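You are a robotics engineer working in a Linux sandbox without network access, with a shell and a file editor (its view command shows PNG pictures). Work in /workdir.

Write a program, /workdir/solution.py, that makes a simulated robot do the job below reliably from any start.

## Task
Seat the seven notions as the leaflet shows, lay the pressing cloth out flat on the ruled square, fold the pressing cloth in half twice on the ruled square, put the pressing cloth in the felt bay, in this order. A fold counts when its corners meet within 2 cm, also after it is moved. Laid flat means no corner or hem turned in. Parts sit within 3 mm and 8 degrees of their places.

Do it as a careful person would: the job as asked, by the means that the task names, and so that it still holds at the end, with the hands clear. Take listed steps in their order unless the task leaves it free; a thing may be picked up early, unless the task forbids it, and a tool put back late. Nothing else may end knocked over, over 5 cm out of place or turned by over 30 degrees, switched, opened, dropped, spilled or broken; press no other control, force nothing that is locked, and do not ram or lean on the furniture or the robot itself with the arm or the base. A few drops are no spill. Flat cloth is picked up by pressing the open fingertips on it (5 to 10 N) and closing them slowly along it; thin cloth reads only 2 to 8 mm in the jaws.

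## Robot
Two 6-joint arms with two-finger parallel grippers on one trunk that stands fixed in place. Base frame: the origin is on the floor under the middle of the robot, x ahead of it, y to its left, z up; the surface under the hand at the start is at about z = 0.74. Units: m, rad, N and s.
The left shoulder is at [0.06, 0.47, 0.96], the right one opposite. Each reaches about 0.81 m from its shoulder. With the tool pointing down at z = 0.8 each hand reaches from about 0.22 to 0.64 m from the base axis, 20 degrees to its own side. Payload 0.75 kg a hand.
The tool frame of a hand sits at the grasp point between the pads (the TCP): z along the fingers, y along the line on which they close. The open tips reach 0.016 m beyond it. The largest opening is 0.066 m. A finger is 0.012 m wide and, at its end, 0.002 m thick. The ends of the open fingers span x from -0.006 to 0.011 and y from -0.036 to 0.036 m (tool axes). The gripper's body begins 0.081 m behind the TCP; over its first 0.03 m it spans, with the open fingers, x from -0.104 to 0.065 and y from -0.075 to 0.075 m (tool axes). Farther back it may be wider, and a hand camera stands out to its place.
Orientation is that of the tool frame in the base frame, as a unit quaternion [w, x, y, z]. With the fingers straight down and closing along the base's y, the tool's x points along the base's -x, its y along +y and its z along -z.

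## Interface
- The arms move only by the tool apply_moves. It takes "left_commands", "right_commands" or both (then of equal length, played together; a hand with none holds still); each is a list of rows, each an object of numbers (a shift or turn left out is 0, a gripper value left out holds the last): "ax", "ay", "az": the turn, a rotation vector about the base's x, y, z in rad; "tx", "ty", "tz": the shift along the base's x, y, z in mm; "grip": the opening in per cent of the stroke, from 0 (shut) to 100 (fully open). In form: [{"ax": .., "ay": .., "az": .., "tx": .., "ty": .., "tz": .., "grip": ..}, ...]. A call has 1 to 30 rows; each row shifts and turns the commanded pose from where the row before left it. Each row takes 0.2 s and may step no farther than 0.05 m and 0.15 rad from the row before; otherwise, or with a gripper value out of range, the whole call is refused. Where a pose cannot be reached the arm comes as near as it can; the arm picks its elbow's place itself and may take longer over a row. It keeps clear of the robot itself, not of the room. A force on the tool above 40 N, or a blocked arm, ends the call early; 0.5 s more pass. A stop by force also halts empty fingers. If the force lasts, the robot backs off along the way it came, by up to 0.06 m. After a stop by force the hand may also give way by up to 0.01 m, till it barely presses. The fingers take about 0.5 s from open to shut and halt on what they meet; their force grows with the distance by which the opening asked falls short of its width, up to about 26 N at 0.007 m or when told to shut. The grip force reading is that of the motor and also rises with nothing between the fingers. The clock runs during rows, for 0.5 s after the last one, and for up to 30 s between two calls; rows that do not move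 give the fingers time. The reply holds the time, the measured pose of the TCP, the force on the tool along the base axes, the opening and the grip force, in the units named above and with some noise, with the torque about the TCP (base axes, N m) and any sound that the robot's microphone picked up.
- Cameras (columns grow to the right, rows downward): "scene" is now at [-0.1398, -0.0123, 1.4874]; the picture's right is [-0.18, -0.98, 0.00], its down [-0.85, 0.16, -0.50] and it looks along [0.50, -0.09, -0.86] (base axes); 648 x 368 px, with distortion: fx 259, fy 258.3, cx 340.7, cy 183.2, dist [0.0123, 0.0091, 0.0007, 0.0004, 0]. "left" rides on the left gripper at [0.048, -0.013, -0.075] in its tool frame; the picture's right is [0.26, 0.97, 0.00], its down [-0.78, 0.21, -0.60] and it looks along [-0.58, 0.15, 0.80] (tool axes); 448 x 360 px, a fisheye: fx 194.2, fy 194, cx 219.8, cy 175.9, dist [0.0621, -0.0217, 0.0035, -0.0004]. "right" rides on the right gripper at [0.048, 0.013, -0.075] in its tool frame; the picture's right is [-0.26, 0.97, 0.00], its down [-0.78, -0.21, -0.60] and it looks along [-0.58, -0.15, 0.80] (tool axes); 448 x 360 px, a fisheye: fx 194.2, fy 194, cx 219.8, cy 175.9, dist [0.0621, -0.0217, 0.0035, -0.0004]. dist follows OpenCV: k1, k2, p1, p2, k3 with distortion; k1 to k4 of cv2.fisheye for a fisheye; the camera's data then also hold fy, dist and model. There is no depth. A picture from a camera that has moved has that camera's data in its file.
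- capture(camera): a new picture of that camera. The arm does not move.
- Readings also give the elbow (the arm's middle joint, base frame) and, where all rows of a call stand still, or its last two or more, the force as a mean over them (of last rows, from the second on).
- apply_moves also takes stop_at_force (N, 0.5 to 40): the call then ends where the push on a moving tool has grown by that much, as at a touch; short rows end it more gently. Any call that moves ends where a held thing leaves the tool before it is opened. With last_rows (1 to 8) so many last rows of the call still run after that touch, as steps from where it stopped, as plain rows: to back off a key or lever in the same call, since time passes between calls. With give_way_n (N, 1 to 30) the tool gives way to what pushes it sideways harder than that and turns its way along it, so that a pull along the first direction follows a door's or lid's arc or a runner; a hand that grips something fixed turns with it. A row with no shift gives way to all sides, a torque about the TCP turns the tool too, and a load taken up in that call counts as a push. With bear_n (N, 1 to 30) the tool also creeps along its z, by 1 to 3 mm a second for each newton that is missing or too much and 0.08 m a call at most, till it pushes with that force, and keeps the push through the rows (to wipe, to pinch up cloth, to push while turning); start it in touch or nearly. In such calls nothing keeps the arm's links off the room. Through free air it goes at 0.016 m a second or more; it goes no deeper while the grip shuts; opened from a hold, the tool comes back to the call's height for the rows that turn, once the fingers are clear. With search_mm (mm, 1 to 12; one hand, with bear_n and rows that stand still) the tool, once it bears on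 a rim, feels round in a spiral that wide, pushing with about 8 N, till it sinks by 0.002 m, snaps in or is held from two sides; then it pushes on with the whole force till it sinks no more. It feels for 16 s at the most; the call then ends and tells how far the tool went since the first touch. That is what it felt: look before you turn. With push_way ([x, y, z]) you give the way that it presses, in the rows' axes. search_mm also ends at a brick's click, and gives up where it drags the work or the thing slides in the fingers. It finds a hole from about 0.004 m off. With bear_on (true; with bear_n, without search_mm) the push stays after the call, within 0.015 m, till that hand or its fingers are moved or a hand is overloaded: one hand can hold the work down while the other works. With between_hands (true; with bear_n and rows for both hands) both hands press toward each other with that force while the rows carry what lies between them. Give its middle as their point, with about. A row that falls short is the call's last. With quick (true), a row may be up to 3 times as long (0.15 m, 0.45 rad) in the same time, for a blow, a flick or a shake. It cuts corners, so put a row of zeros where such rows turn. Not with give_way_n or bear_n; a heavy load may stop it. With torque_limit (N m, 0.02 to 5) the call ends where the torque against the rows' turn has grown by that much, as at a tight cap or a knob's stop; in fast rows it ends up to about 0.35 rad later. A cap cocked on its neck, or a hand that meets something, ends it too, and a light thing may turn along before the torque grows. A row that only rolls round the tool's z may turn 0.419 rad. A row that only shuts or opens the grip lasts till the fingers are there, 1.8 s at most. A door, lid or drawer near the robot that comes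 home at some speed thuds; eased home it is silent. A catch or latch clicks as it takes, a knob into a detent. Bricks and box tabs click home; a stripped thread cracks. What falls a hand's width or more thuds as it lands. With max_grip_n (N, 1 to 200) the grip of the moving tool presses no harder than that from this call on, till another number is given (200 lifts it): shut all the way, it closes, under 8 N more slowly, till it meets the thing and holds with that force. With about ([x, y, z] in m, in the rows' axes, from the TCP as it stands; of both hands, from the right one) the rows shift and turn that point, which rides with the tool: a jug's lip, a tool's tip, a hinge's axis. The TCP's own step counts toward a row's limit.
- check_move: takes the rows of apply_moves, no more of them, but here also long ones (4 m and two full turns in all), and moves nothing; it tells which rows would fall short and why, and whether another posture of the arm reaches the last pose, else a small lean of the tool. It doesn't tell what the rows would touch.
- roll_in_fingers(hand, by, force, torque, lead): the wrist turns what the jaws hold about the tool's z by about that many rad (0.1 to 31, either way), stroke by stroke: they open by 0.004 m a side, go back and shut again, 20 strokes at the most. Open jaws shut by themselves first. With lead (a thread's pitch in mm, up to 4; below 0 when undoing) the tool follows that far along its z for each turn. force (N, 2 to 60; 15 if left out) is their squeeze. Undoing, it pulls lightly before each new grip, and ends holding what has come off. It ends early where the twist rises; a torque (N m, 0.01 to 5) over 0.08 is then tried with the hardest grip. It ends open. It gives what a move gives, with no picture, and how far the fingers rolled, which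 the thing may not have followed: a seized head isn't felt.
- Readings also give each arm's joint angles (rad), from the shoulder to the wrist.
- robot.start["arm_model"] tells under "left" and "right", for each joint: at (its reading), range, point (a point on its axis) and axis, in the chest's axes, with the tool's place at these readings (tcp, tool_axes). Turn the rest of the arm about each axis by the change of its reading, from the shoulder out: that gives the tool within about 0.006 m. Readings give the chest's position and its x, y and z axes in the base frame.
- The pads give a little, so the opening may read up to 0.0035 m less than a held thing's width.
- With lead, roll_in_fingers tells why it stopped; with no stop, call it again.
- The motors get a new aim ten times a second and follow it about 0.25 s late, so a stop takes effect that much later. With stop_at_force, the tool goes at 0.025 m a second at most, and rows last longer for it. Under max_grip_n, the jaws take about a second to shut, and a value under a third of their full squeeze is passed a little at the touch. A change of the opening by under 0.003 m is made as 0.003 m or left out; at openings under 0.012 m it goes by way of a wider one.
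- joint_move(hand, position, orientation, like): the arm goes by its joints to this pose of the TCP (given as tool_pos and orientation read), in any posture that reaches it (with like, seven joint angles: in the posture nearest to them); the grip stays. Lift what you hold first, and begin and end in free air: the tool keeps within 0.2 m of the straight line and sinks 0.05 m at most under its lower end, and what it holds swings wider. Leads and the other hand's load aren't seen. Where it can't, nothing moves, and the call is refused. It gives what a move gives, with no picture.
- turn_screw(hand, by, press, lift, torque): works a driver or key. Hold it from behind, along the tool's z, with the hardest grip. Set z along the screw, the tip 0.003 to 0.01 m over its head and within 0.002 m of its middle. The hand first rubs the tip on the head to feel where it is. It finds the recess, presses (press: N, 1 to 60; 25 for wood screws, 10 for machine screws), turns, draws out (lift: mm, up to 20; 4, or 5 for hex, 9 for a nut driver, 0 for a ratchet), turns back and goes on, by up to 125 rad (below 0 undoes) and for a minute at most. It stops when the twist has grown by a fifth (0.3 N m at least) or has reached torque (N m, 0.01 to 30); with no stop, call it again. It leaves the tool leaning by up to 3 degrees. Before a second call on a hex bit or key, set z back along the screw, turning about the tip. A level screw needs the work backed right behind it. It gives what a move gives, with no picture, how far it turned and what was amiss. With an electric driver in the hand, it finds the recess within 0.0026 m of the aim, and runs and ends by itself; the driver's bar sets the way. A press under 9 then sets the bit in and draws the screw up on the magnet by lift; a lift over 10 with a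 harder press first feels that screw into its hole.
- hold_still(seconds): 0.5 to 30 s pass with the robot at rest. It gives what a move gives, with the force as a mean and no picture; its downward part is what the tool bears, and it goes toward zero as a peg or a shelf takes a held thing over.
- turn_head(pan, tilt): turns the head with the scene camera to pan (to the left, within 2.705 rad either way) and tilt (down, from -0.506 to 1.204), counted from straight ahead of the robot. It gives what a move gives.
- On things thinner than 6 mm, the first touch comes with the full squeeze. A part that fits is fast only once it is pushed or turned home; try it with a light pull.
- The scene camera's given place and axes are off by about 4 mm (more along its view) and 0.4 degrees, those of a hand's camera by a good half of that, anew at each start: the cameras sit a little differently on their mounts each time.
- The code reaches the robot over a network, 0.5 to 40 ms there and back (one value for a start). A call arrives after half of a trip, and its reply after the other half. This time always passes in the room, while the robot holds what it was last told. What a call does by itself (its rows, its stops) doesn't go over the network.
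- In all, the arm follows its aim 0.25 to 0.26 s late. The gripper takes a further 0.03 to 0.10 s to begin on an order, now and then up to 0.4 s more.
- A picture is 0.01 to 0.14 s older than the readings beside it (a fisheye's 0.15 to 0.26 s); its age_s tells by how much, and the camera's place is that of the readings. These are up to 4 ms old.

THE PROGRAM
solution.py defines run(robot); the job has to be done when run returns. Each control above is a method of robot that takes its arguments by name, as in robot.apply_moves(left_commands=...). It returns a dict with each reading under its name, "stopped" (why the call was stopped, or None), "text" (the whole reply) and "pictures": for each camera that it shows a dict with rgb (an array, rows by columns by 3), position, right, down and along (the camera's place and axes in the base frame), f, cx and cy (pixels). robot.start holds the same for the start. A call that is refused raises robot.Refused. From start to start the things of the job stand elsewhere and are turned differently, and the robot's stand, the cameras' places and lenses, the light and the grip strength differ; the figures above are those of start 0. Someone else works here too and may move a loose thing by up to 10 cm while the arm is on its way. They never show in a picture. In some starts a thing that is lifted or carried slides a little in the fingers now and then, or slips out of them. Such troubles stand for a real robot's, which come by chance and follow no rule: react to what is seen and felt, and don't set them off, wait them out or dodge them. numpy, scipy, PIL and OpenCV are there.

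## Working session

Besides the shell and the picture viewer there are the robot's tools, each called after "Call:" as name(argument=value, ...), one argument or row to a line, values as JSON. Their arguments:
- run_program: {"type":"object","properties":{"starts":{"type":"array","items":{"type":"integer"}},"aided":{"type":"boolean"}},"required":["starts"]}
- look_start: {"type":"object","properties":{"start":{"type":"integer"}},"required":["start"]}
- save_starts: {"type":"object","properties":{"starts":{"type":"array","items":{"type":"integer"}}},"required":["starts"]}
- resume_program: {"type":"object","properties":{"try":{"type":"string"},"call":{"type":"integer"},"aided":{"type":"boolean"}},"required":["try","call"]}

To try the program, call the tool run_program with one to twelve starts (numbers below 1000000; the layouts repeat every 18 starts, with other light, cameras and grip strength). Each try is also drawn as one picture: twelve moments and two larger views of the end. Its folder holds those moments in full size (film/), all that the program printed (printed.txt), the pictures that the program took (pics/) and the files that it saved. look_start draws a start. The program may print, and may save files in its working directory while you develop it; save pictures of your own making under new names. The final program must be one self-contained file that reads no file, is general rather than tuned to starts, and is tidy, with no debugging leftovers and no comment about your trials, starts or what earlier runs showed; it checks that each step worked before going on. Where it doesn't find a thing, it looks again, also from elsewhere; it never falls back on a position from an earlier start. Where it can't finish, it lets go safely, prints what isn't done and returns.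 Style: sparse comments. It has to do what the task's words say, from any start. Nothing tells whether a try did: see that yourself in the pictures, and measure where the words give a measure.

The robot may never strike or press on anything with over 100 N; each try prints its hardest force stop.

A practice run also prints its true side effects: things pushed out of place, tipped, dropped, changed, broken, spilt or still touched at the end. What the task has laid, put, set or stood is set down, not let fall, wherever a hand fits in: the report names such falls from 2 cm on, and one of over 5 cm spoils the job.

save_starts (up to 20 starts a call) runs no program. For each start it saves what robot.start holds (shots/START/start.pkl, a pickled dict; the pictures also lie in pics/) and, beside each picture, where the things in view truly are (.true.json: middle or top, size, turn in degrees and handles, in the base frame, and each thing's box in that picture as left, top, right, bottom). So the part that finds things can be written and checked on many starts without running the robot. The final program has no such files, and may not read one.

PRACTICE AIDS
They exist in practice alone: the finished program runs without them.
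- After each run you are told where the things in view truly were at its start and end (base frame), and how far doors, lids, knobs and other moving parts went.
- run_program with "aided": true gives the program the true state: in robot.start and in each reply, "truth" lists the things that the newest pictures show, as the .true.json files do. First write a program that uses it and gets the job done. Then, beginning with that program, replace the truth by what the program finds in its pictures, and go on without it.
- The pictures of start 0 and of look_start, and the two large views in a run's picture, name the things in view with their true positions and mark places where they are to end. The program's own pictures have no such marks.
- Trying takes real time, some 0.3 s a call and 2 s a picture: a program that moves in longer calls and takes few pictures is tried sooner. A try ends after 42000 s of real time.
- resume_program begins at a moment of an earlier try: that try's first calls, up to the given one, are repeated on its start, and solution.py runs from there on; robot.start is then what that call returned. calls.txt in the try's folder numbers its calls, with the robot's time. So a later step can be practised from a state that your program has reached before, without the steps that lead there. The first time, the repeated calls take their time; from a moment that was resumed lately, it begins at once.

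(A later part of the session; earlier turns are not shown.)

View /workdir/view/a.png

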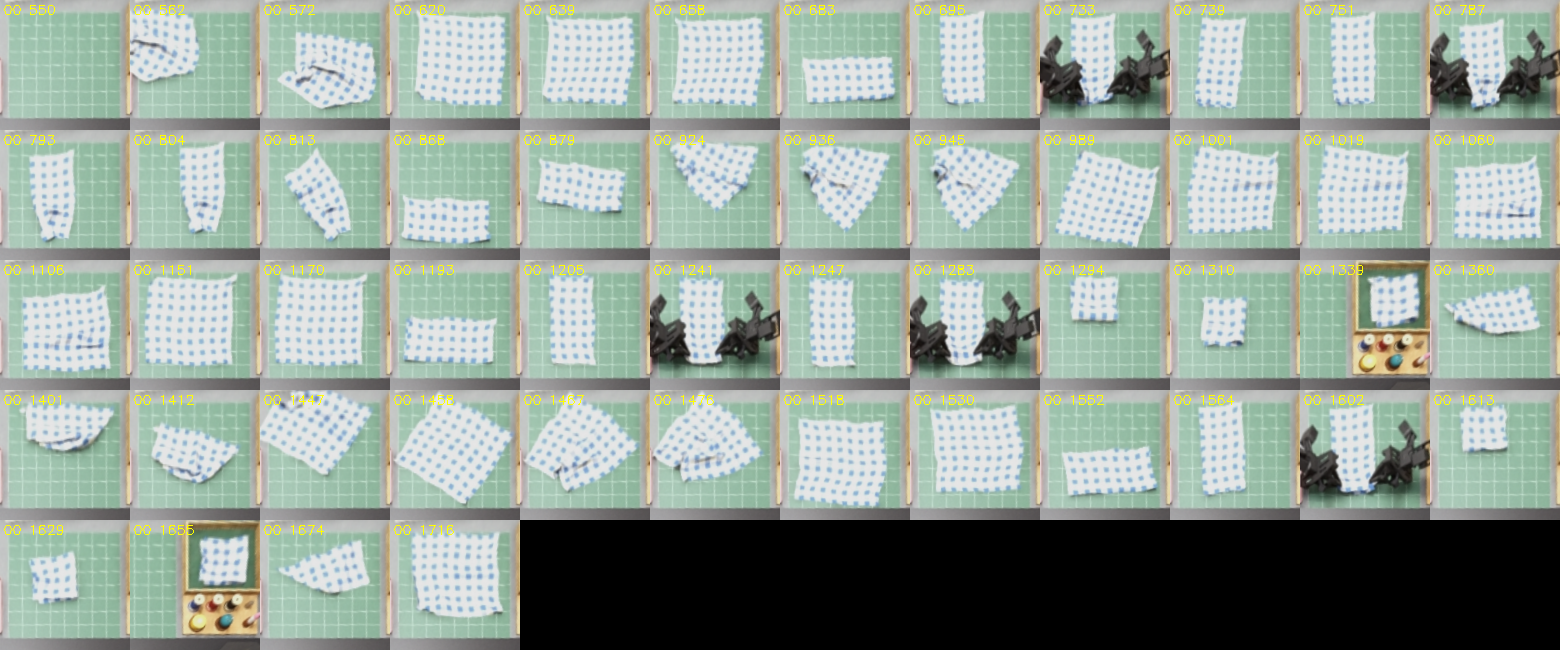

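```bash
cd /workdir; cat src/g_cloth.py
```

```text
INSET = 0.022
CHANCE = np.random.default_rng(0)


def surroundings(rig):
    leaflet = rig.mat * Pose([MAT[0] / 2, 0, 0], turn([0, 0.35, 0]))
    return [PLATFORM, Solid(leaflet, [0, -0.24, 0], [0.05, 0.26, 0.29])] + rig.fixtures


def touching(p, yaw, lean):
    """The pose in which both fingertips touch the level of p, on either side of it."""
    R = tool_axes(yaw, lean * heading(yaw)[:2])
    return Pose(p - R @ [0.001, 0, TIP] + UP * 0.005 * abs(np.sin(lean)), R)


def pinch_pose(arm, p, ridge, width, solids, stray=0.45):
    """The easiest pose that pinches up a ridge through p, with its cost; None if there is none."""
    ridge = arm.outward(p) + wrap(ridge - arm.outward(p), np.pi)
    options = sorted(((lean ** 2 + 3 * off ** 2 + 0.1 * (ridge + off - arm.outward(p)) ** 2, ridge + off, lean)
                      for off in np.linspace(-stray, stray, 7) for lean in np.radians(np.arange(-19, 39, 3.8))))
    for cost, yaw, lean in options:
        pose = touching(p, yaw, lean)
        if arm.reaches(pose) and clearance(pose, width, solids) > 0.005:
            pose.cost = cost
            return pose
    return None


def corner_pose(arm, corner, way, solids):
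    """Two of the cloth's corners fold along their diagonal; the others buckle there and are pinched square to the hem."""
    if corner.folds_diagonally:
        return pinch_pose(arm, at_height(corner.p + INSET * corner.inward, TABLE), bearing(corner.inward), 0.05, solids)
    hem, ridge = (turn(UP * sense * way * arm.side * np.pi / 4) @ corner.inward for sense in (1, -1))
    return pinch_pose(arm, at_height(corner.p + 0.03 * hem + 0.015 * ridge, TABLE), bearing(ridge), 0.05, solids, 0.15)


def way_to_lay(a, b):
    """1 if cloth held by these corners, a on the left, lies as it is when drawn away from the robot; else -1."""
    return 1 if np.cross(b.p - a.p, a.inward + b.inward)[2] < 0 else -1


def holds_cloth(arm):
    return 0.0007 < arm.width < 0.012


def press(rig, poses, widths, load=6.5):
    above = {arm: pose.shifted(UP * 0.008) for arm, pose in poses.items()}
    rig.move({arm: [pose.shifted(UP * 0.03), pose] for arm, pose in above.items()}, 0.02, widths)
    rig.settle(above, 0.0015, 4)
    return rig.play({arm: [pose.shifted(UP * z) for z in (0.005, 0.002, 0, 0, 0)] for arm, pose in poses.items()},
                    loads=np.array([0, 0, 0, 0.5, 1]) * load)


def gather(rig, poses, width, load):
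    """Shuts the fingers along the cloth under pressure, which a stopped call takes off."""
    press(rig, poses, dict.fromkeys(poses, width), load)
    rig.pause()
    for _ in range(6):
        if rig.grip(dict.fromkeys(poses, 0.0), int(max(arm.width for arm in poses) / 0.006) + 1):
            return
        rig.play({arm: [arm.pose.shifted(UP * (pose.p[2] - arm.pose.p[2]))] * 2 for arm, pose in poses.items()}, loads=load)


def pinch(rig, poses, width):
    """A narrow, light pinch takes the top layer alone, a wide one takes all that lies under the fingers."""
    gather(rig, poses, width, 130 * width)
    rig.move({arm: arm.pose.shifted(UP * 0.02) for arm in poses}, 0.008)
    return all(holds_cloth(arm) for arm in poses)


def survey(rig):
    rig.park(*rig.arms)
    rig.pause()
    return ClothMap(rig.scene(), rig.mat, free=rig.free)


def close_map(rig, arm, height=0.001):
    """The cloth as the hand's camera shows it, or the scene camera where glare blinds that."""
    cloth = ClothMap(look_on_mat(rig, arm), rig.mat, 0.001, height, rig.free)
    return ClothMap(rig.scene(), rig.mat, 0.001, height, rig.free) if cloth.dazzled else cloth


def hover(rig, poses, width=OPENING):
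    """Takes the hands to where their cameras have these poses' fingertips in clear view."""
    routes = {}
    for arm, pose in poses.items():
        spot = pose.shifted(UP * 0.075)
        routes[arm] = [arm.pose.shifted(UP * np.clip(0.86 - arm.pose.p[2], 0, 0.2)), spot.shifted(UP * 0.05), spot]
    rig.move(routes, 0.035, dict.fromkeys(poses, width))


def corner_near(rig, arm, p, within=0.03):
    corners = close_map(rig, arm).corners(p, within)
    return corners[0] if corners else None


def fingertip(arm, p, yaw=None):
    """The pose in which the shut fingers end at p."""
    lean = arm.lean_to_reach(p + UP * TIP) - np.clip((0.26 - p[0]) / 0.04, 0, 1) * np.array([0.25, 0])
    R = tool_axes(arm.outward(p) if yaw is None else yaw, lean)
    return Pose(p - R @ [0.001, 0, TIP] + UP * 0.005 * np.sin(length(lean)), R)


def can_touch(arm, p):
    return length(arm.lean_to_reach(p + UP * TIP)) < 0.6 and p[0] > 0.21


def put_finger(rig, arm, p, load=6.0):
    pose = fingertip(arm, p)
    rig.go(arm, [arm.pose.shifted(UP * np.clip(0.84 - arm.pose.p[2], 0, 0.2)), pose.shifted(UP * 0.08),
                 pose.shifted(UP * 0.03)], width=0.0, within=0.003)
    return rig.play({arm: [pose.shifted(UP * z) for z in (0.022, 0.012, 0.005, 0.001, 0, 0)]},
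                    loads=np.array([0, 0, 0, 0, 0.5, 1]) * load)


def stroke(rig, arm, route, load=6.0, step=0.012):
    points = np.concatenate([np.linspace(a, b, int(length(b - a) / step) + 2)[1:] for a, b in zip(route, route[1:])])
    poses = [fingertip(arm, p) for p in itertools.takewhile(lambda p: can_touch(arm, p), points)]
    return bool(poses) and rig.play({arm: poses}, loads=load)


def lift(rig, *arms, by=0.05):
    rig.move({arm: arm.pose.shifted(UP * by) for arm in arms}, 0.02)


def release_cloth(rig, arms, away=np.zeros(3)):
    """Lets go and lifts the hands, shutting them to feel whether cloth has clung to a finger."""
    for width in (0.034, 0.05, OPENING):
        rig.let_go(arms, width)
        rig.move({arm: [arm.pose.shifted(away + UP * 0.025), arm.pose.shifted(2 * away + UP * 0.06)] for arm in arms}, 0.015)
        rig.grip(dict.fromkeys(arms, 0.0))
        arms = [arm for arm in arms if holds_cloth(arm)]
        if not arms:
            return
        rig.move({arm: arm.pose.shifted(-2 * away - UP * 0.055) for arm in arms}, 0.015)


def put_down(rig):
    """Lowers whatever cloth the hands hold and lets go of it."""
    arms = [arm for arm in rig.arms if arm.width < 0.014]
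    low = {arm: arm.pose.shifted(UP * (TABLE + 0.025 - tip_of(arm)[2])) for arm in arms if holds_cloth(arm)}
    low = {arm: pose for arm, pose in low.items() if pose.p[2] < arm.pose.p[2] and pose(hand_points(0))[:, 2].min() > TABLE + 0.015}
    if low:
        rig.move(low, 0.015)
    if arms:
        release_cloth(rig, arms)


def slide(rig, route):
    """Draws the cloth along under a fingertip, with the arm that gets farthest and pulls rather than pushes."""
    def ease(arm):
        points = np.linspace(route[0], route[-1], 12)
        reached = len(list(itertools.takewhile(lambda p: can_touch(arm, p), points)))
        return reached - length(arm.lean_to_reach(route[-1] + UP * TIP))

    arm = max(rig.arms, key=ease)
    if can_touch(arm, route[0]):
        rig.make_way(arm)
        if put_finger(rig, arm, route[0]):
            stroke(rig, arm, route)
        lift(rig, arm)


def shift_cloth(rig, local, shift):
    """Slides the cloth, known by points on it in the mat's frame, by its leading side."""
    across = np.abs((local - local.mean(0)) @ [shift[1], -shift[0]]) / length(shift)
    depth = local @ unit(shift)
    lane = across < max(0.03, across.min() + 0.01)
    start = local[lane & (depth > depth[lane].max() - 0.025)].mean(0) - 0.008 * unit(shift)
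    end = np.clip(start + shift, [-0.17, 2 * rig.cloth_y - 0.17], [0.16, 0.2])
    gate = [[0.09, 0.15]] if start[1] > 0.22 else []
    slide(rig, [rig.mat([x, y, 0]) for x, y in [start] + gate + [end]])


def shift_corner(rig, corner, shift):
    """Slides a corner by the point nearest to it that a fingertip reaches."""
    spots = [at_height(corner.p + depth * corner.inward, TABLE) for depth in np.arange(0.04, 0.14, 0.01)]
    start = next((p for p in spots if any(can_touch(arm, p) for arm in rig.arms)), spots[-1])
    slide(rig, [start, start + shift])


def shake_out(rig, spots):
    """Pinches the cloth up at the first of these spots that a hand gets to and lays it trailing on the ruled square."""
    for spot, arm in itertools.product(spots, rig.arms[::-1]):
        pose = pinch_pose(arm, spot, 0.0, 0.04, surroundings(rig), 1.5)
        if pose is not None:
            hover(rig, {arm: pose})
            look_on_mat(rig, arm)
            if pinch(rig, {arm: pose}, 0.04):
                route = [cloth_place(rig)([0, arm.side * y, z]) for y, z in ((-0.1, 0.36), (-0.04, 0.25), (0.13, 0.02))]
                rig.move({arm: [arm.over(p) for p in [spot + UP * 0.36] + route]}, 0.018)
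            release_cloth(rig, [arm])
            return
    raise Failed("the cloth lies where the fingers do not get to it")


def draw_from_bay(rig, corner):
    """Draws the cloth by its top layer over the wall onto the ruled square, which unrolls a fold that lies on the right."""
    arm = rig.right
    poses = (pinch_pose(arm, at_height(corner.p + depth * corner.inward, TABLE + BOARD + 0.001), bearing(corner.inward), 0.04,
                        surroundings(rig), 0.8) for depth in np.arange(INSET, 0.15, 0.008))
    pose = next((pose for pose in poses if pose is not None), None)
    if pose is None:
        raise Failed("the cloth lies where the fingers do not get to it")
    hover(rig, {arm: pose})
    if any(pinch(rig, {arm: pose}, width) for width in (0.035, 0.04, 0.045)):
        start, end = pose.p, rig.mat([min(0.48 - rig.mat.p[0], 0.05), rig.cloth_y + 0.14, TIP + 0.008])
        yaw = yaw_and_lean(pose.R)[0]
        rig.move({arm: [arm.over(start + t * (end - start) + UP * z, yaw) for t, z in ((0.04, 0.06), (0.8, 0.06), (1, 0))]}, 0.012)
    release_cloth(rig, [arm])


def corner_in_bay(rig, checks):
    return Corner(rig.tray(rig.tray.local(checks).max(0)), -rig.tray.R.T[[1, 0]], rig.top_checks)


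def seek_checks(rig, view):
    """The cloth's checks in this view or else in those of the hands from above."""
    checks = find_checks(view, rig.mat)
    for arm, y in ((rig.left, 0.4), (rig.left, 0.15), (rig.right, -0.15)):
        if checks is None:
            rig.make_way(arm)
            rig.go(arm, arm.over(rig.mat([0, y, 0.28]), 0.0), width=OPENING, within=0.02)
            checks = find_checks(rig.look(arm), rig.mat)
    return checks


def bring_onto_mat(rig, middle, within):
    for leeway in (1, 1, 1, 1, 1.3, 1.6, 2, 2.5):
        cloth = survey(rig)
        checks = seek_checks(rig, cloth.view)
        if checks is not None and rig.tray.local(checks.mean(0))[1] < 0.125:
            draw_from_bay(rig, corner_in_bay(rig, checks))
        elif checks is not None:
            local = rig.mat.local(checks)[:, :2]
            shift = np.add(middle, [0, rig.cloth_y]) - (local.min(0) + local.max(0)) / 2
            if length(shift) < within * leeway:
                return cloth
            shift_cloth(rig, local, shift * (1 + 0.015 / length(shift)))
    raise Failed("the cloth could not be brought onto the ruled square")


def held_at(rig, x, z, inward, slack):
    """Both hands with a hem, x ahead of the middle of the ruled square and z above it.

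    inward is the angle from the x axis at which the diagonals run into the cloth from the held corners.
    """
    poses = {}
    for arm in rig.arms:
        p = rig.mat([x, rig.cloth_y + arm.side * (CLOTH / 2 - arm.inset - slack), z])
        lean = arm.lean_to_reach(p + UP * 0.01, REACH + 0.005)
        lean = lean if length(lean) > 0.25 else 0.25 * heading(arm.outward(p))[:2]
        yaw = arm.outward(p) + np.clip(wrap(arm.twist - arm.side * inward - arm.outward(p)), -1.6, 1.6)
        R = tool_axes(yaw, lean)
        poses[arm] = Pose(p - R @ [0, 0, TIP - 0.004], R)
    return poses


def carry_hem(rig, stations, step=0.018):
    stations = [held_at(rig, *station) for station in stations]
    return rig.move({arm: [station[arm] for station in stations] for arm in rig.arms}, step)


def choose_pair(rig, cloth):
    """Two points of the outline for the left and right hand, and the shift that brings both within reach.

    Neighbouring corners come first, above all with one that stays tucked in. Cloth that has been handled is doubled on
    the side by which it hung, so that side comes last, and chance keeps a useless choice from being made for ever.
    """
    solids, options = surroundings(rig), []
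    room = max(0.0, rig.mat.local(cloth.plan.points[cloth.mask])[:, 0].min(initial=0) + 0.21)
    shifts = [shift for shift in lattice(*[np.arange(-3, 4) * 0.03] * 2, [0]) if shift[0] >= -room]
    for pair in itertools.permutations(cloth.corners()[:6], 2):
        a, b = pair
        span = length(a.p - b.p)
        if not 0.06 < span < CLOTH + 0.02 or a.p[1] < b.p[1] - 0.04:
            continue
        doubt = a.misfit + b.misfit + (0 if a.next_to(b) else 0.7 + 3 * abs(span - 0.27)) + 0.6 * (way_to_lay(a, b) < 0)
        doubt += 2.5 * max(0.0, 0.3 - (a.p[1] - b.p[1]) / span)
        if rig.tucked_corner is not None:
            doubt += 3 * CHANCE.random() * (max(corner.inward @ rig.tucked_corner for corner in pair) < 0.7)
        if rig.folded_side is not None:
            side = unit((a.p + b.p) / 2 - cloth.plan.points[cloth.mask].mean(0))
            doubt += 4 * abs(span - 0.28) + max(0.0, side @ rig.folded_side) ** 4 + 0.6 * CHANCE.random()
        for shift in sorted(shifts, key=lambda shift: length(shift) + abs(shift @ unit(a.p - b.p))):
            moved = [Corner(corner.p + shift, corner.hems, corner.blue, corner.misfit) for corner in pair]
            if length(shift) and any((np.abs(rig.mat.local(c.p)[:2]) > MAT / 2 - 0.02).any() for c in moved):
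                continue
            poses = [corner_pose(arm, corner, way_to_lay(a, b), solids) for arm, corner in zip(rig.arms, moved)]
            if None not in poses:
                options.append((doubt + poses[0].cost + poses[1].cost + 6 * length(shift), a, b, shift))
                break
    return min(options, key=lambda option: option[0])[1:] if options else None


def take_corner(rig, arm, corner, way, solids, covering=False):
    """Pinches up a corner; one that is covering other cloth does not show in the outline and is taken where it is given."""
    for width in [0.05] * 4 if rig.folded_side is None else (0.031, 0.036, 0.042, 0.05):
        pose = corner_pose(arm, corner, way, solids) or arm.over(at_height(corner.p, TABLE + TIP))
        hover(rig, {arm: pose})
        seen = corner_near(rig, arm, corner.p, 0.09)
        if seen is None:
            return False
        if covering:
            seen = corner
        moved, corner = length(seen.p - corner.p), seen
        pose = corner_pose(arm, corner, way, solids)
        if moved > 0.035:
            continue
        if pose is None:
            return False
        if pinch(rig, {arm: pose}, width if corner.folds_diagonally else min(width, 0.044)):
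            arm.twist = yaw_and_lean(pose.R)[0] - bearing(corner.inward)
            arm.inset = 0.025 if corner.folds_diagonally else 0.041
            return True
    return False


def crowded(rig, a, b, way):
    """Whether the hand on one of these corners would be in the way of the other."""
    left, right = (corner_pose(arm, corner, way, surroundings(rig)) for arm, corner in zip(rig.arms, (a, b)))
    if left is None or right is None or length(a.p - b.p) < (0.21 if a.p[1] - b.p[1] < 0.06 else 0.245):
        return True
    return min(apart(left.shifted(UP * z), right, OPENING) for z in np.linspace(-0.1, 0.1, 5)) < 0.015


def take_two_corners(rig, a, b, way):
    """Takes the corners one after the other and lifts the first to its hand's side, early if the other needs the room."""
    def lift_aside():
        if length(a.p - b.p) < 0.235 or a.p[1] - b.p[1] < 0.19:
            rig.move({first: [first.over(p + UP * 0.06, yaw_and_lean(first.pose.R)[0]) for p in (own.p, aside)]}, 0.015)

    orders = []
    for (first, own), (second, other) in itertools.permutations(zip(rig.arms, (a, b))):
        orders.append((other.p + 0.235 * unit(unit(own.p - other.p) + [0, 1.2 * first.side, 0]), first, own, second, other))
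    aside, first, own, second, other = min(orders, key=lambda order: length(order[0] - rig.mat.p))
    early = crowded(rig, a, b, way)
    if not take_corner(rig, first, own, way, surroundings(rig)):
        return False
    if early:
        lift_aside()
    if not take_corner(rig, second, other, way, surroundings(rig) + hand_solids(first.pose)):
        return False
    if not early:
        lift_aside()
    return all(map(holds_cloth, rig.arms))


def cloth_place(rig):
    """Where the spread cloth is to lie: on the ruled square, with its corners in reach."""
    return rig.mat * flat_pose(max(0.412 - rig.mat.p[0], -0.008), rig.cloth_y, 0, 0)


def draw_along(rig, paths):
    """Presses shut fingertips on the cloth and takes it along these paths."""
    starts = {arm: path[0] for arm, path in paths.items()}
    if any(length(arm.pose.p - start.p) > 0.06 for arm, start in starts.items()):
        hover(rig, starts, 0.0)
    done = press(rig, starts, dict.fromkeys(starts, 0.0)) and rig.play(paths, loads=6.0)
    lift(rig, *paths)
    return done


def lay_out(rig, way):
    """Lets the cloth hang from both hands and lays it down trailing, away from the robot if way is 1."""
    inward = np.pi / 2 + way * np.pi / 4
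    start = max(0.21 - rig.mat.p[0], -0.24) if way > 0 else -0.16
    end = way * rig.mat.local(cloth_place(rig).p)[0] + 0.132
    x = np.clip(rig.mat.local((rig.left.pose.p + rig.right.pose.p) / 2)[0], -0.1, 0.05)
    if not carry_hem(rig, [(x, 0.12, inward, 0.005)]):
        return False
    slack = (CLOTH - rig.left.inset - rig.right.inset - length(tip_of(rig.left) - tip_of(rig.right))) / 2
    if slack > 0.017:
        carry_hem(rig, [(x, 0.12, inward, min(2 * slack, 0.06))])
    else:
        slack = 0.0
    if not carry_hem(rig, [(x, 0.315, inward, slack), (way * start, 0.31, inward, slack)]):
        return False
    rig.pause(1.0)
    path = [(0, 0.285), (0.13, 0.27), (0.25, 0.255), (0.43, 0.22), (0.55, 0.195), (0.71, 0.144), (0.87, 0.082), (0.96, 0.033), (1, 0.01)]
    carry_hem(rig, [(way * (start + t * (end - start)), z, inward, slack) for t, z in path], 0.014)
    return not slack and all(tip_of(arm)[2] < TABLE + 0.04 for arm in rig.arms)


def spread_pinches(rig, way):
    """Lets go of the laid cloth and draws the two pinched corners apart."""
    ahead, left = way * rig.mat.R[:, 0], rig.mat.R[:, 1]
    spots = {arm: at_height(tip_of(arm), TABLE) - 0.012 * ahead for arm in rig.arms}
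    release_cloth(rig, rig.arms, 0.01 * ahead)
    paths = {arm: [fingertip(arm, spot + t * 0.016 * arm.side * left) for t in np.linspace(0, 1, 7)] for arm, spot in spots.items()}
    rig.move({arm: path[0].shifted(UP * 0.045) for arm, path in paths.items()})
    draw_along(rig, paths)


def close_look(rig, arm, corner):
    """The corner as the hand's camera shows it from above."""
    hover(rig, {arm: fingertip(arm, corner.p + 0.01 * corner.inward)})
    return close_map(rig, arm).square_corner(corner) or corner


def sweep_out(rig, arm, corner, pin):
    """Brushes a corner that is turned over outward, while the other hand holds the cloth down."""
    other = rig.right if arm is rig.left else rig.left
    put_finger(rig, other, pin)
    start, end = (corner.p + depth * corner.inward + UP * 0.0035 for depth in (2 * corner.short + 0.025, 0.012))
    pose = fingertip(arm, start)
    rig.go(arm, [pose.shifted(UP * 0.06), pose.shifted(UP * 0.02), pose], 0.02, width=0.013, within=0.001)
    stroke(rig, arm, [start, end], 0, 0.005)
    rig.play({arm: [fingertip(arm, at_height(end, TABLE))] * 4}, loads=np.array([2, 5, 6, 6]))
    lift(rig, arm, other)
    rig.park(other)


def pluck_out(rig, arm, corner):
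    """Pinches a corner that is tucked under into a ridge and lets it trail inward, then draws it back out."""
    pose = pinch_pose(arm, at_height(corner.tip + 0.018 * corner.inward, TABLE), bearing(corner.inward), 0.05, surroundings(rig))
    if pose is None:
        return False
    hover(rig, {arm: pose})
    pinch(rig, {arm: pose}, 0.05)
    rig.move({arm: pose.shifted(0.025 * corner.inward + UP * 0.006)}, 0.006)
    release_cloth(rig, [arm])
    start = at_height(close_look(rig, arm, corner).tip + 0.016 * corner.inward, TABLE)
    draw_along(rig, {arm: [fingertip(arm, p) for p in np.linspace(start, at_height(corner.p + 0.01 * corner.inward, TABLE), 8)]})
    return True


def sides_of(corners):
    """The lengths of the near, right, far and left side."""
    return np.array([length(a.p - b.p) for a, b in zip(corners, corners[1:] + corners[:1])])


def middle_of(corners):
    return at_height(np.mean([corner.p for corner in corners], 0), TABLE)


def lengthwise(corners):
    return unit(corners[2].p + corners[3].p - corners[0].p - corners[1].p)


def square_up(rig, cloth, place, spots, within, angle):
    """Slides flat cloth to its place under two fingertips at these spots of it; False if it lies there already."""
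    corners = cloth.sheet()
    now = Pose(middle_of(corners), turn(UP * bearing(lengthwise(corners))))
    twist = now.twist_to(place)
    if length(twist[:2]) < within and abs(twist[5]) < angle:
        return False
    draw_along(rig, {arm: [fingertip(arm, now.nudged(1.1 * t * twist)(np.r_[spot, 0] * (1 + min(0.035, 0.17 * t))))
                           for t in np.linspace(0, 1, 20)] for arm, spot in zip(rig.arms, spots)})
    return True


def smooth(rig):
    """The spread cloth once no corner is turned in; None if brushing does not get it flat."""
    swept, slides = [0] * 4, 0
    while True:
        cloth = survey(rig)
        corners = cloth.sheet()
        if corners is None or cloth.area < 0.86 * CLOTH ** 2:
            return None
        within = 0.025 if cloth.enclosed > 0.93 else 0.01
        if slides < 3 and square_up(rig, cloth, cloth_place(rig), [(0, 0.115), (0, -0.115)], within, 0.12):
            slides += 1
            continue
        for i in np.argsort([-corner.short for corner in corners]):
            arm, corner = rig.left if i in (0, 3) else rig.right, corners[i]
            if corner.short > 0.008:
                rig.make_way(arm)
                corner = close_look(rig, arm, corner)
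            bare = corner.missing > (50e-6, 140e-6, 170e-6, 200e-6)[swept[i]]
            if corner.short > (0.007 if bare else 0.013) + 0.003 * bool(swept[i]):
                break
        else:
            return cloth if cloth.dent(corners) < 0.014 else None
        if swept[i] >= (1 if corner.missing > 0.0009 else 3):
            rig.tucked_corner = corner.inward
            return None
        swept[i] += 1
        if swept[i] != 2 or corner.short < 0.012 or not pluck_out(rig, arm, corner):
            sweep_out(rig, arm, corner, (corners[3 - i].p + corners[i ^ 1].p * 2 + corners[i ^ 2].p * 3) / 6)


def lay_taken(rig, taken, way):
    done = taken and lay_out(rig, way)
    rig.folded_side, rig.tucked_corner = way * rig.mat.R[:, 0], None
    if done:
        spread_pinches(rig, way)
    else:
        put_down(rig)
    return done


def hang_and_lay(rig):
    if rig.folded_side is None:
        cloth = bring_onto_mat(rig, [np.interp(rig.mat.p[0], [0.45, 0.5], [-0.025, -0.045]), -0.02], 0.028)
    else:
        cloth = bring_onto_mat(rig, [0, 0], 0.035)
    if cloth.area > 0.72 * CLOTH ** 2:
        rig.folded_side = None
    for _ in range(3):
        pair = choose_pair(rig, cloth)
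        if pair is None:
            shake_out(rig, [at_height(p, TABLE) for p in [c.p + INSET * c.inward for c in cloth.corners()] + list(cloth.rim[::40])])
            return False
        a, b, shift = pair
        way = way_to_lay(a, b)
        if not length(shift):
            break
        for arm, corner in zip(rig.arms, (a, b)):
            if corner_pose(arm, corner, way, surroundings(rig)) is None:
                shift_corner(rig, corner, shift * 1.3)
        cloth = survey(rig)
    return lay_taken(rig, take_two_corners(rig, a, b, way), way)
```

```bash
cd /workdir; for r in runs/22[0-6]_* runs/228_* runs/21[5-9]_*; do [ -f $r/log.txt ] && grep -E "^[0-9]+ (arch|shut|pull|F2|BAY) " $r/log.txt | sed 's/ 1:.* G/ G/' | cut -d' ' -f2- | tr '\n' '|' | sed "s#^#${r:5:3}/${r:14} #" | cut -c1-330 && echo; done | grep -v '^$' | head -60; cat t_clear.py | head -30
```

```text
222/148 BAY G20|
223/148 BAY G11|
224/180 arch 1,1,-1|pull -2,1,-9 t-19,-19 w1.8|arch 5,-2,0|pull 1,3,-4 t-16,-11 w2.1|F2 G16|BAY G23|arch 4,-13,-21|pull -3,-2,-10 t-18,-18 w1.8|arch 8,-7,-16|pull 5,-8,-13 t-27,-10 w2.1|F2 G17|BAY G18|
224/181 arch 10,2,-3|pull -2,6,-36 t-16,-22 w1.3|arch -1,7,-4|pull -5,7,-6 t-14,-23 w2.1|F2 G14|BAY G17|
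224/183 arch 2,-1,0|pull 0,0,-9 t-26,-13 w2.1|F2 G20|BAY G34|
224/184 arch 1,-2,0|pull 0,1,-3 t-18,-15 w2.0|F2 G14|BAY G20|
224/185 arch 4,-2,-5|pull 3,-6,-46 t-26,-8 w1.7|arch 7,-1,-3|pull 5,7,-25 t-24,-14 w1.9|F2 G22|BAY G14|
224/187 arch 0,-4,-1|pull -5,-3,-4 t-16,-16 w2.3|arch 1,-3,0|pull -1,-3,-5 t-18,-16 w1.8|F2 G9|BAY G8|
224/188 arch -2,0,-1|pull -5,3,-4 t-4,-18 w2.6|arch 4,-1,2|pull 3,10,-12 t-21,-20 w1.8|F2 G23|BAY G33|
224/189 arch 13,-1,3|pull 1,24,-18 t-16,-24 w2.1|F2 G23|BAY G27|arch 1,-3,-17|pull -1,-1,-5 t1,-30 w1.8|arch 7,-7,-14|pull 1,-3,-4 t-10,-26 w2.1|F2 G26|BAY G40|
224/190 arch -2,-1,-1|pull 3,4,-5 t-26,-22 w2.0|F2 G9|BAY G11|
226/148 BAY G21|BAY G19|BAY G21|
215/148 arch 0,-9,1|pull -12,10,-11 t-6,-17 w2.2|arch 4,-5,-14|pull -6,17,-23 t-15,-25 w2.0|arch 13,-4,-8|pull 4,9,-27 t-26,-15 w2.2|F2 G22|BAY G26|
215/149 arch -4,0,0|pull -4,2,-2 t1,-27 w2.0|arch 0,1,0|pull -4,2,-5 t-12,-25 w2.0|arch 0,3,0|pull -5,5,-6 t-11,-22 w2.2|F2 G16|BAY G20|
215/152 arch -1,2,-1|pull -1,0,-7 t-15,-21 w1.9|arch 2,1,-1|pull -2,6,-9 t-11,-19 w2.0|arch 5,3,0|pull -2,3,-10 t-15,-19 w1.9|F2 G17|BAY G12|
215/153 arch 2,1,0|pull 0,5,-8 t-12,-9 w1.6|arch 1,4,-1|pull -2,5,-6 t-7,-18 w2.0|arch 5,2,0|pull -8,19,-16 t-11,-19 w2.4|F2 G23|BAY G22|
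215/154 arch 3,0,0|pull 13,7,-6 t-2,-23 w2.1|arch 9,-1,3|pull 5,3,-3 t-5,-18 w2.3|arch -3,2,-2|pull 6,12,-12 t-13,-22 w1.8|F2 G16|BAY G17|
215/155 arch 3,0,1|pull 2,3,-3 t-19,-25 w2.0|arch -2,-3,-1|pull -6,15,-13 t-11,-19 w2.4|arch 6,0,0|pull -2,5,-5 t-4,-22 w2.0|F2 G24|BAY G28|
215/156 arch -4,2,0|pull -4,6,-30 t-20,1 w1.8|arch -1,3,0|pull -1,4,-30 t-18,-9 w1.5|arch -1,3,0|pull -1,3,0 t-28,-12 w0.0|arch 0,3,0|pull -3,5,-3 t-22,-4 w1.5|arch -1,3,-1|pull -5,3,-2 t-25,-17 w2.0|F2 G14|BAY G19|
215/158 arch -15,1,-2|pull -3,-9,-36 t-7,-13 w1.6|arch 2,-4,0|pull -1,19,-18 t-12,-19 w1.6|arch 2,-7,0|pull 5,8,0 t-22,-15 w1.9|arch -2,2,0|pull -3,3,-39 t-16,-19 w1.6|arch 2,-3,0|pull -4,18,-15 t-7,-23 w2.2|F2 G20|BAY G30|
215/160 arch -3,4,-1|pull -10,-7,-31 t-8,-11 w1.2|arch -2,2,-1|pull -5,3,-4 t-10,-24 w2.1|arch 0,2,-1|pull -3,3,-3 t-16,-20 w1.8|F2 G17|
215/161 arch 0,0,-1|pull -4,0,-5 t-10,-22 w2.0|arch 5,-6,0|pull -9,15,-16 t-7,-22 w2.3|arch -14,-3,2|pull -6,10,-8 t0,-19 w1.7|F2 G20|BAY G16|
216/66 arch 9,6,7|pull 0,5,-6 t-29,-13 w1.9|F2 G15|
217/162 arch 0,0,-1|pull 10,3,-2 t-27,-29 w2.1|arch 12,-3,1|pull 10,-1,-4 t-21,-23 w2.1|arch 1,2,3|
217/163 arch -1,1,0|pull 5,-6,-9 t-26,-18 w2.0|F2 G11|BAY G16|
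217/165 arch -1,0,-2|pull 10,3,-22 t-36,-22 w1.8|F2 G28|BAY G21|
217/166 arch -19,3,0|pull 0,6,-28 t-32,-20 w1.4|arch 1,6,0|pull -7,0,-40 t-28,-20 w1.4|arch -21,2,-4|pull -10,1,-30 t-22,-16 w1.4|arch 2,-1,0|pull -17,1,-39 t-16,-17 w1.4|arch -21,1,0|pull -11,0,-6 t-9,-24 w2.2|F2 G26|BAY G23|
217/167 arch 4,0,-1|pull 11,0,-6 t-14,-23 w2.1|F2 G25|BAY G27|
217/168 arch -15,1,-3|pull 0,-33,-1 t-24,9 w0.0|arch 5,-19,0|pull 1,-8,-1 t-18,-6 w0.0|arch 1,-5,-3|pull 11,-2,-31 t-32,-19 w1.6|arch 2,-3,-1|pull 13,7,3 t-31,-18 w2.0|F2 G17|BAY G41|
217/169 arch 2,-2,1|pull -1,4,-18 t-34,-7 w1.4|arch 0,2,-2|pull 8,2,1 t-23,-27 w2.0|F2 G18|BAY G19|
217/170 arch 2,-1,0|pull -2,0,-3 t-17,-21 w1.9|F2 G15|BAY G20|
217/176 arch 7,4,2|pull 0,15,-21 t-25,-27 w2.2|arch 9,1,-1|pull -3,-2,-48 t-31,-22 w1.6|arch 4,1,-4|pull -3,3,-39 t-28,-22 w1.6|arch 1,4,-2|pull 10,13,-5 t-20,-24 w2.2|F2 G18|BAY G20|
217/177 arch 2,-1,0|pull 12,2,-3 t-22,-17 w2.3|F2 G19|BAY G17|
from cv import *
rig=rig_of('227_start1002'); ahead=np.array([1.,0,0]); page=Page(rig,rig.arms,ahead); L,R=rig.arms; way=page.inward[R]
for cx,cy in ((0.262,-0.215),(0.262,-0.235),(0.335,-0.115),(0.29,-0.165)):
  corner=np.array([cx,cy,TABLE])
  for off,lean in ((0.035,0.7),(0.035,0.8),(0.028,0.8),(0.035,0.9)):
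    lp=touching(corner+off*way+0.041*ahead,-np.pi/2,lean)
    g=[apart(lp,page.under(R,corner+0.039*ahead,d,z)[R],OPENING) for d,z in ((-0.04,0.075),(-0.016,0.009),(0.012,0.002),(0.02,0.002))]
    print(cx,cy,off,lean,np.round(1e3*np.array(g)),round(length(lp([0,0,-0.2])-L.shoulder),3),round(length(lp([0,0,-0.2])+UP*0.125-L.shoulder),3),round(lp(hand_points(OPENING))[-147:,2].min()-TABLE,3))
```

```bash
cd /workdir; cat > v229b.py <<'E'
from dev import *
ims=[]
for a in sys.argv[1].split(','):
    r,cs=a.split(':'); cs=list(map(int,cs.split('+')))
    for v in views(r):
        if v.tag in ('tipnear right','tunnel','shut') and v.call in cs:
            ims.append(label(zoom(v,np.array(v.spot)+[0.012,0.01,0.005] if v.tag[0:2]=='ti' else np.array(v.spot),0.05,380)[0],f'{r[-3:]} {v.call} {v.tag[:6]}'))
show('a',montage(ims,4,1.0))
E
grep -n "tunnel" -c runs/229_start176/log.txt; python3 - <<'E'
import sys; sys.path.insert(0,'/workdir')
from dev import *
print([(v.call,v.tag) for v in views('229_start176') if v.tag in ('tipnear right','tunnel','shut')])
E
python3 v229b.py 229_start185:172+179,229_start156:194+203,229_start183:228+237,229_start176:341+348+349+350,229_start189:211+218
```

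```text
0
[(341, 'tipnear right'), (349, 'tunnel'), (358, 'shut'), (410, 'tipnear right'), (419, 'tunnel'), (428, 'shut'), (490, 'tipnear right'), (499, 'tunnel'), (508, 'shut'), (530, 'tipnear right'), (539, 'tunnel'), (548, 'shut'), (610, 'tipnear right'), (617, 'tunnel'), (626, 'shut')]
```

View /workdir/view/a.png

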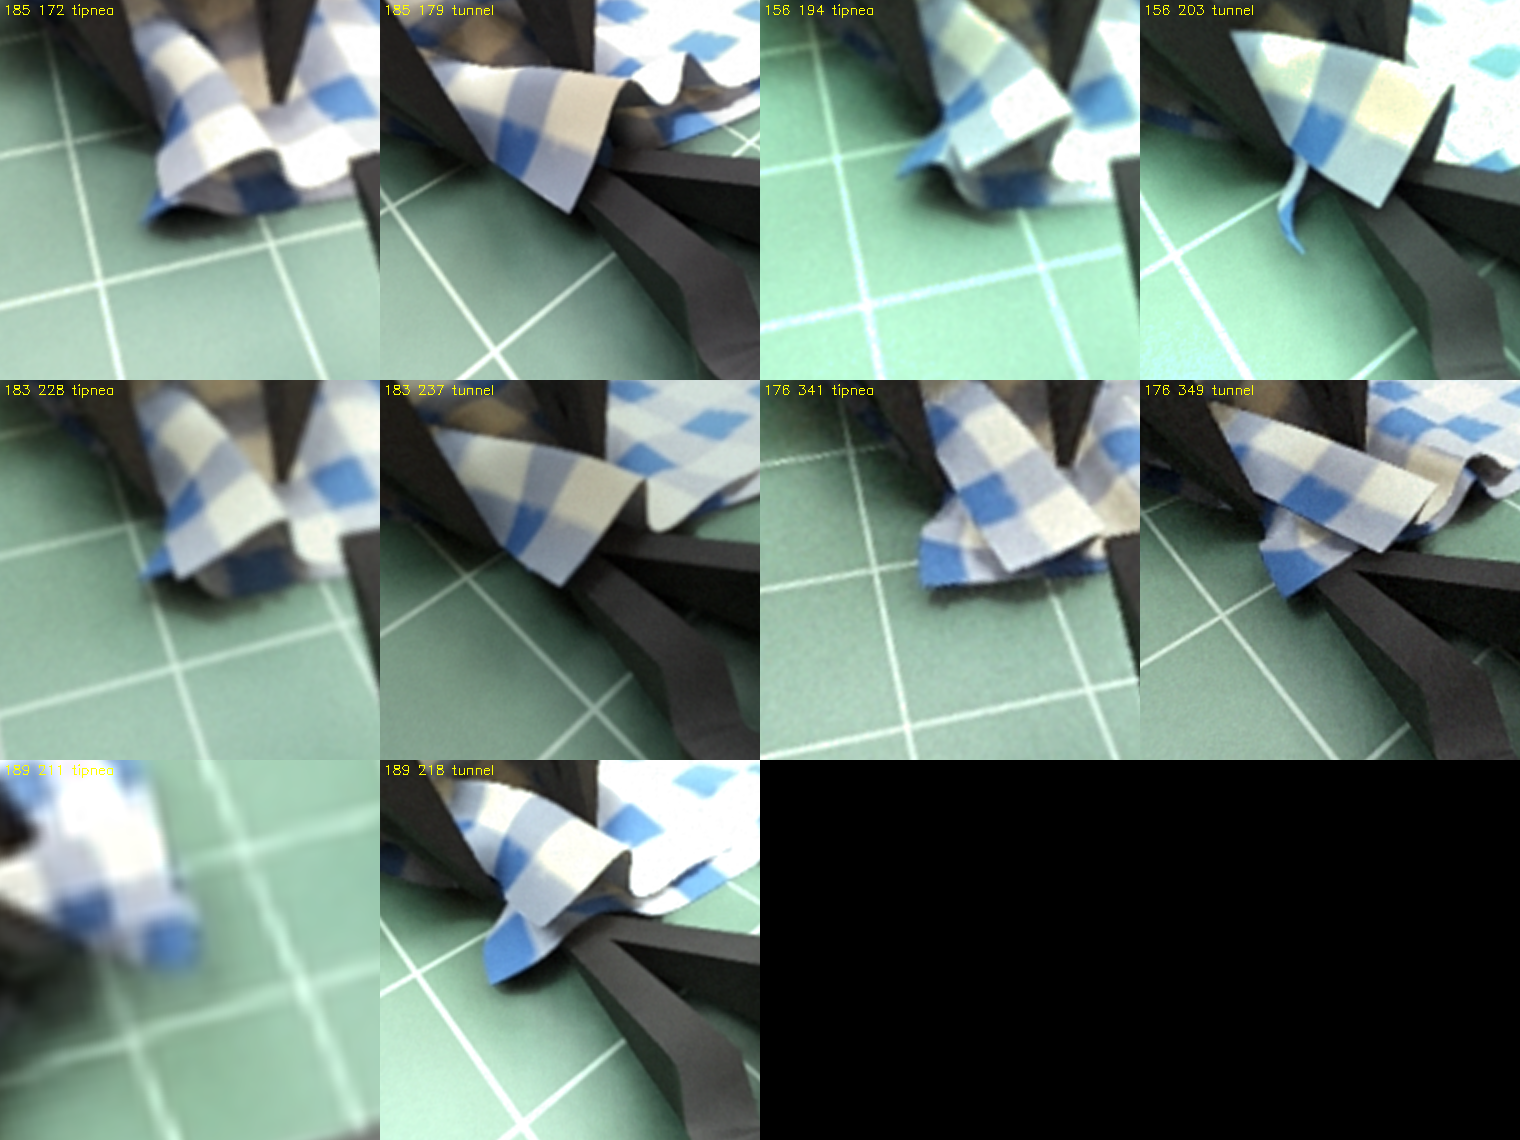

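```bash
cd /workdir; for r in runs/224_* runs/217_* runs/215_*; do echo -n "${r:14}:$(grep -E '== call .* turn' $r/log.txt | head -1 | cut -d' ' -f3) "; done; echo; ls runs/227_start1003/pics | head -5; diff bak_src_227/f_notions.py src/f_notions.py; diff bak_src_227/f_notion_sight.py src/f_notion_sight.py; cat x.sh; grep -n "def begin" -A14 common.py
```

```text
180:182 181:153 182: 183:181 184:161 185:155 186: 187:158 188:168 189:186 190:179 191: 162:158 163:216 164: 165:181 166:169 167:227 168:156 169:154 170:162 171: 176:164 177:157 148:202 149:222 152:175 153:184 154:173 155:181 156:168 157: 158:161 159: 160:178 161:180 
000_left.json
000_left.png
000_right.json
000_right.png
000_scene.json
81c81
<     """Looks from more and more places while loose notions are missing."""
---
>     """Looks from more and more places while loose notions are missing, and gives the views."""
88c88,89
<                 return
---
>                 return views
>     return views
218a220,223
> def arm_for(rig, p):
>     return rig.right if length(rig.right.lean_to_reach(at_height(p, TABLE + 0.033))) == 0 else rig.left
> 
> 
248a254,276
> def tip_over(rig, tape, wheel, notions):
>     """Takes the tape measure off its rim by its faces and tips it onto its back on the ruled square."""
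>     arm, solids, opening, views = arm_for(rig, wheel.p), obstacles(rig, notions, tape), tape.height + 0.02, []
>     rig.make_way(arm)
>     for y in (0.07, -0.07, 0):
>         rig.go(arm, arm.over(wheel([0, y, 0.12])), width=OPENING, within=0.01)
>         views.append(clear_look(rig, arm))
>     wheel = wheel_pose(tape, views, floor_plan(rig)) or wheel
>     yaw = arm.outward(wheel.p) + wrap(bearing(wheel.R[:, 0]) - arm.outward(wheel.p), np.pi)
>     grip, place = Pose(wheel.p + UP * 0.008, tool_axes(yaw)), relay_place(rig, solids) + [0.05, 0, 0]
>     hold = (Pose(UP * (tape.radius + 0.002), turn([0.8, 0, 0])) * wheel.inverse() * grip).inverse()
>     for _, yaw in ways(arm, hold, place, opening, solids)[:1]:
>         goal = holding(hold, place, yaw)
>         rig.go(arm, grip.shifted(UP * 0.07), width=opening)
>         rig.go(arm, grip, 0.007)
>         rig.grip({arm: 0.0}, 8)
>         rig.grip({arm: 0.0})
>         if abs(arm.width - tape.height) < 0.005:
>             rig.go(arm, [grip.shifted(UP * 0.08), goal.shifted(UP * 0.08), goal], 0.015, within=0.002)
>         rig.let_go([arm], opening)
>         rig.move({arm: [arm.pose * flat_pose(0, 0, 0, -0.04), arm.pose.shifted(UP * 0.06) * flat_pose(0, 0, 0, -0.04)]}, 0.01)
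> 
> 
366a395
>             views = find_notions(rig, notions, near) if notion.pose is None else []
368,372c397,403
<                 find_notions(rig, notions, near)
<             if notion.pose is None:
<                 break
<             notion.tab = None
<             arm = rig.right if length(rig.right.lean_to_reach(notion.pose.p + UP * 0.03)) == 0 else rig.left
---
>                 wheel = wheel_pose(notion, views, floor_plan(rig)) if notion.cue is yellow else None
>                 if wheel is None:
>                     break
>                 tip_over(rig, notion, wheel, notions)
>                 near = rig.mat.p
>                 continue
>             arm, notion.tab = arm_for(rig, notion.pose.p), None
127c127
<         Notion("tape measure", tape, yellow, 0.5, (20, (17, 22), (25, 32)), 4, 8, (12, 16)),
---
>         Notion("tape measure", tape, yellow, 0.5, (20, (17, 22), (25, 32)), 4, 8, (7, 12)),
147a148,177
> 
> 
> def button_side(tape, wheel, views):
>     """1 if the tape measure's white button is on the face toward the wheel's y, else -1."""
>     votes = 0.0
>     for view in views:
>         facing = unit(wheel.local(view.pose.p))[1]
>         uv = view.project(wheel(lattice([-0.012, 0, 0.012], [np.sign(facing) * tape.height / 2], [-0.012, 0, 0.012])))
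>         white = glint(*sample(view.rgb, uv).T)
>         if sample(view.clear, uv).min() > 0.5 and abs(facing) > 0.25 and length(view.pose.p - wheel.p) < 0.35:
>             votes += facing * np.sign(white[4] - np.median(white) - 0.7)
>     return 1 if votes > 0 else -1
> 
> 
> def wheel_pose(tape, views, plan):
>     """The tape measure's middle, with y toward its top, if these views show it standing on its rim."""
>     places = [view.project(plan.points + UP * tape.radius) for view in views]
>     shown = np.array([sample(view.clear, uv) for view, uv in zip(views, places)])
>     cues = np.array([cv2.morphologyEx(np.clip(yellow(*np.moveaxis(sample(view.rgb, uv), -1, 0)), 0, 3), cv2.MORPH_CLOSE, disc(6))
>                      for view, uv in zip(views, places)])
>     cue = (cues * shown).sum(0) / (shown.sum(0) + 1)
>     index = np.unravel_index(np.argmax(blur(cue, 7) - blur(cue, 20)), cue.shape)
>     middle, rim = plan.points[index] + UP * tape.radius, Pose([0, -tape.height / 2, 0], turn([-np.pi / 2, 0, 0]))
>     near = sorted((view for view, share in zip(views, shown) if share[index] > 0.5), key=lambda view: length(view.pose.p - middle))[:4]
>     fits = max(([tape.fit(view, view.clear, Pose(middle, turn(UP * yaw)) * rim, [0.004, 0.001, 0.004, 0, 0, 0], [8, 5, 3, 2]) for view in near]
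>                 for yaw in np.radians(np.arange(0, 180, 10))), key=lambda fits: sum(fit.share for fit in fits))
>     if cue[index] < 1 or np.mean([fit.share for fit in fits]) < 0.42:
>         return None
>     wheel = Pose(np.median([fit.pose.p for fit in fits], 0), fits[0].pose.R) * rim.inverse()
>     return wheel * flat_pose(0, 0, np.arccos(button_side(tape, wheel, views)), 0)
#!/bin/bash
cd /workdir; cat common.py $1 > e.py; python3 build.py e.py $2
21:def begin(robot):
22-    rig=Rig(robot); L,R=rig.arms
23-    rig.park(L,R); calibrate_scene(rig); calibrate_arm(rig,R); rig.park(R); calibrate_arm(rig,L); mark(rig,'calibrated')
24-    return rig,L,R
25-real_run=run
26-def run(robot): devrun(robot,body)
27-_pinch=pinch; PICS=False
28-def pinch(rig,poses,*a,**k):
29-    r=_pinch(rig,poses,*a,**k)
30-    for arm,pose in poses.items():
31-        y,l=yaw_and_lean(pose.R)
32-        print(SPY.n,'pinch',arm.name,(1e3*rig.mat.local(pose([0,0,TIP]))).round(),'yaw',round(np.degrees(y)),'lean',round(np.degrees(length(l))),'drift',(1e3*(arm.pose.p-pose.p)).round(),'w',arm.width,r)
33-        if PICS: keep(arm.name[0].upper()+' pinched',rig.look(arm))
34-    return r
35-def tip_pose(arm,p,yaw=None,margin=0.0):
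```

```bash
cd /workdir; cat > t_clear.py <<'E'
from cv import *
rig=rig_of('227_start1002'); ahead=np.array([1.,0,0]); page=Page(rig,rig.arms,ahead); L,R=rig.arms; way=page.inward[R]
for cx,cy in ((0.262,-0.215),(0.262,-0.235),(0.335,-0.115),(0.29,-0.165)):
  corner=np.array([cx,cy,TABLE])
  for off,lean in ((0.014,0.6),(0.014,0.7),(0.014,0.8),(0.012,0.8)):
    lp=touching(corner+off*way+0.044*ahead,-np.pi/2,lean)
    g=[apart(lp,page.under(R,corner+0.042*ahead,d,z)[R],OPENING) for d,z in ((-0.04,0.075),(-0.016,0.009),(0.015,0.002))]
    print(cx,cy,off,lean,np.round(1e3*np.array(g)),round(1e3*apart(lp.shifted(UP*0.125),page.under(R,corner+0.042*ahead,-0.04,0.075)[R],OPENING)),round(length(lp([0,0,-0.2])-L.shoulder),3),round(length(lp([0,0,-0.2])+UP*0.125-L.shoulder),3),REACH)
E
python3 t_clear.py; grep -n "def apart" -A12 src/*.py; grep -h "loose_corner" runs/229_*/log.txt | head -12
```

```text
0.262 -0.215 0.014 0.6 [ 9. 22.  2.] 76 0.604 0.609 0.575
0.262 -0.215 0.014 0.7 [22. 29.  8.] 83 0.589 0.592 0.575
0.262 -0.215 0.014 0.8 [35. 34. 14.] 89 0.576 0.576 0.575
0.262 -0.215 0.012 0.8 [33. 33. 12.] 87 0.578 0.578 0.575
0.262 -0.235 0.014 0.6 [ 9. 22.  2.] 76 0.622 0.627 0.575
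0.262 -0.235 0.014 0.7 [22. 29.  8.] 83 0.607 0.61 0.575
0.262 -0.235 0.014 0.8 [35. 34. 14.] 89 0.594 0.594 0.575
0.262 -0.235 0.012 0.8 [33. 33. 12.] 87 0.596 0.596 0.575
0.335 -0.115 0.014 0.6 [ 9. 22.  2.] 76 0.553 0.559 0.575
0.335 -0.115 0.014 0.7 [22. 29.  8.] 83 0.54 0.543 0.575
0.335 -0.115 0.014 0.8 [35. 34. 14.] 89 0.529 0.529 0.575
0.335 -0.115 0.012 0.8 [33. 33. 12.] 87 0.531 0.53 0.575
0.29 -0.165 0.014 0.6 [ 9. 22.  2.] 76 0.572 0.577 0.575
0.29 -0.165 0.014 0.7 [22. 29.  8.] 83 0.558 0.56 0.575
0.29 -0.165 0.014 0.8 [35. 34. 14.] 89 0.545 0.545 0.575
0.29 -0.165 0.012 0.8 [33. 33. 12.] 87 0.547 0.547 0.575
src/b_robot.py:39:def apart(a, b, width):
src/b_robot.py-40-    return min(clearance(a, width, hand_solids(b)), clearance(b, width, hand_solids(a)))
src/b_robot.py-41-
src/b_robot.py-42-
src/b_robot.py-43-def tool_axes(yaw, lean=(0.0, 0.0)):
src/b_robot.py-44-    """Fingers down with the camera looking toward yaw, then leaning so that they point along lean."""
src/b_robot.py-45-    return turn([lean[1], -lean[0], 0.0]) @ turn(UP * yaw) @ DOWN
src/b_robot.py-46-
src/b_robot.py-47-
src/b_robot.py-48-def yaw_and_lean(R):
src/b_robot.py-49-    angle = np.arccos(np.clip(-R[2, 2], -1, 1))
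src/b_robot.py-50-    lean = unit(R[:2, 2]) * angle
src/b_robot.py-51-    return bearing(-(turn([-lean[1], lean[0], 0.0]) @ R)[:, 0]), lean
180 loose_corner [158, -39] [0.0, 65.5]
183 loose_corner [-134, -32] [0.0, 65.5]
221 loose_corner [162, -35] [45.7, 65.8]
225 loose_corner [-130, -55] [45.7, 65.8]
263 loose_corner [161, -37] [46.0, 66.0]
266 loose_corner [-121, -43] [46.0, 66.0]
325 loose_corner [157, -11] [0.0, 65.9]
328 loose_corner [-142, -19] [0.0, 65.9]
394 loose_corner [150, -16] [15.9, 65.9]
397 loose_corner [-148, -17] [15.9, 65.9]
477 loose_corner [154, -35] [0.0, 65.9]
480 loose_corner [-139, -33] [0.0, 65.9]
```

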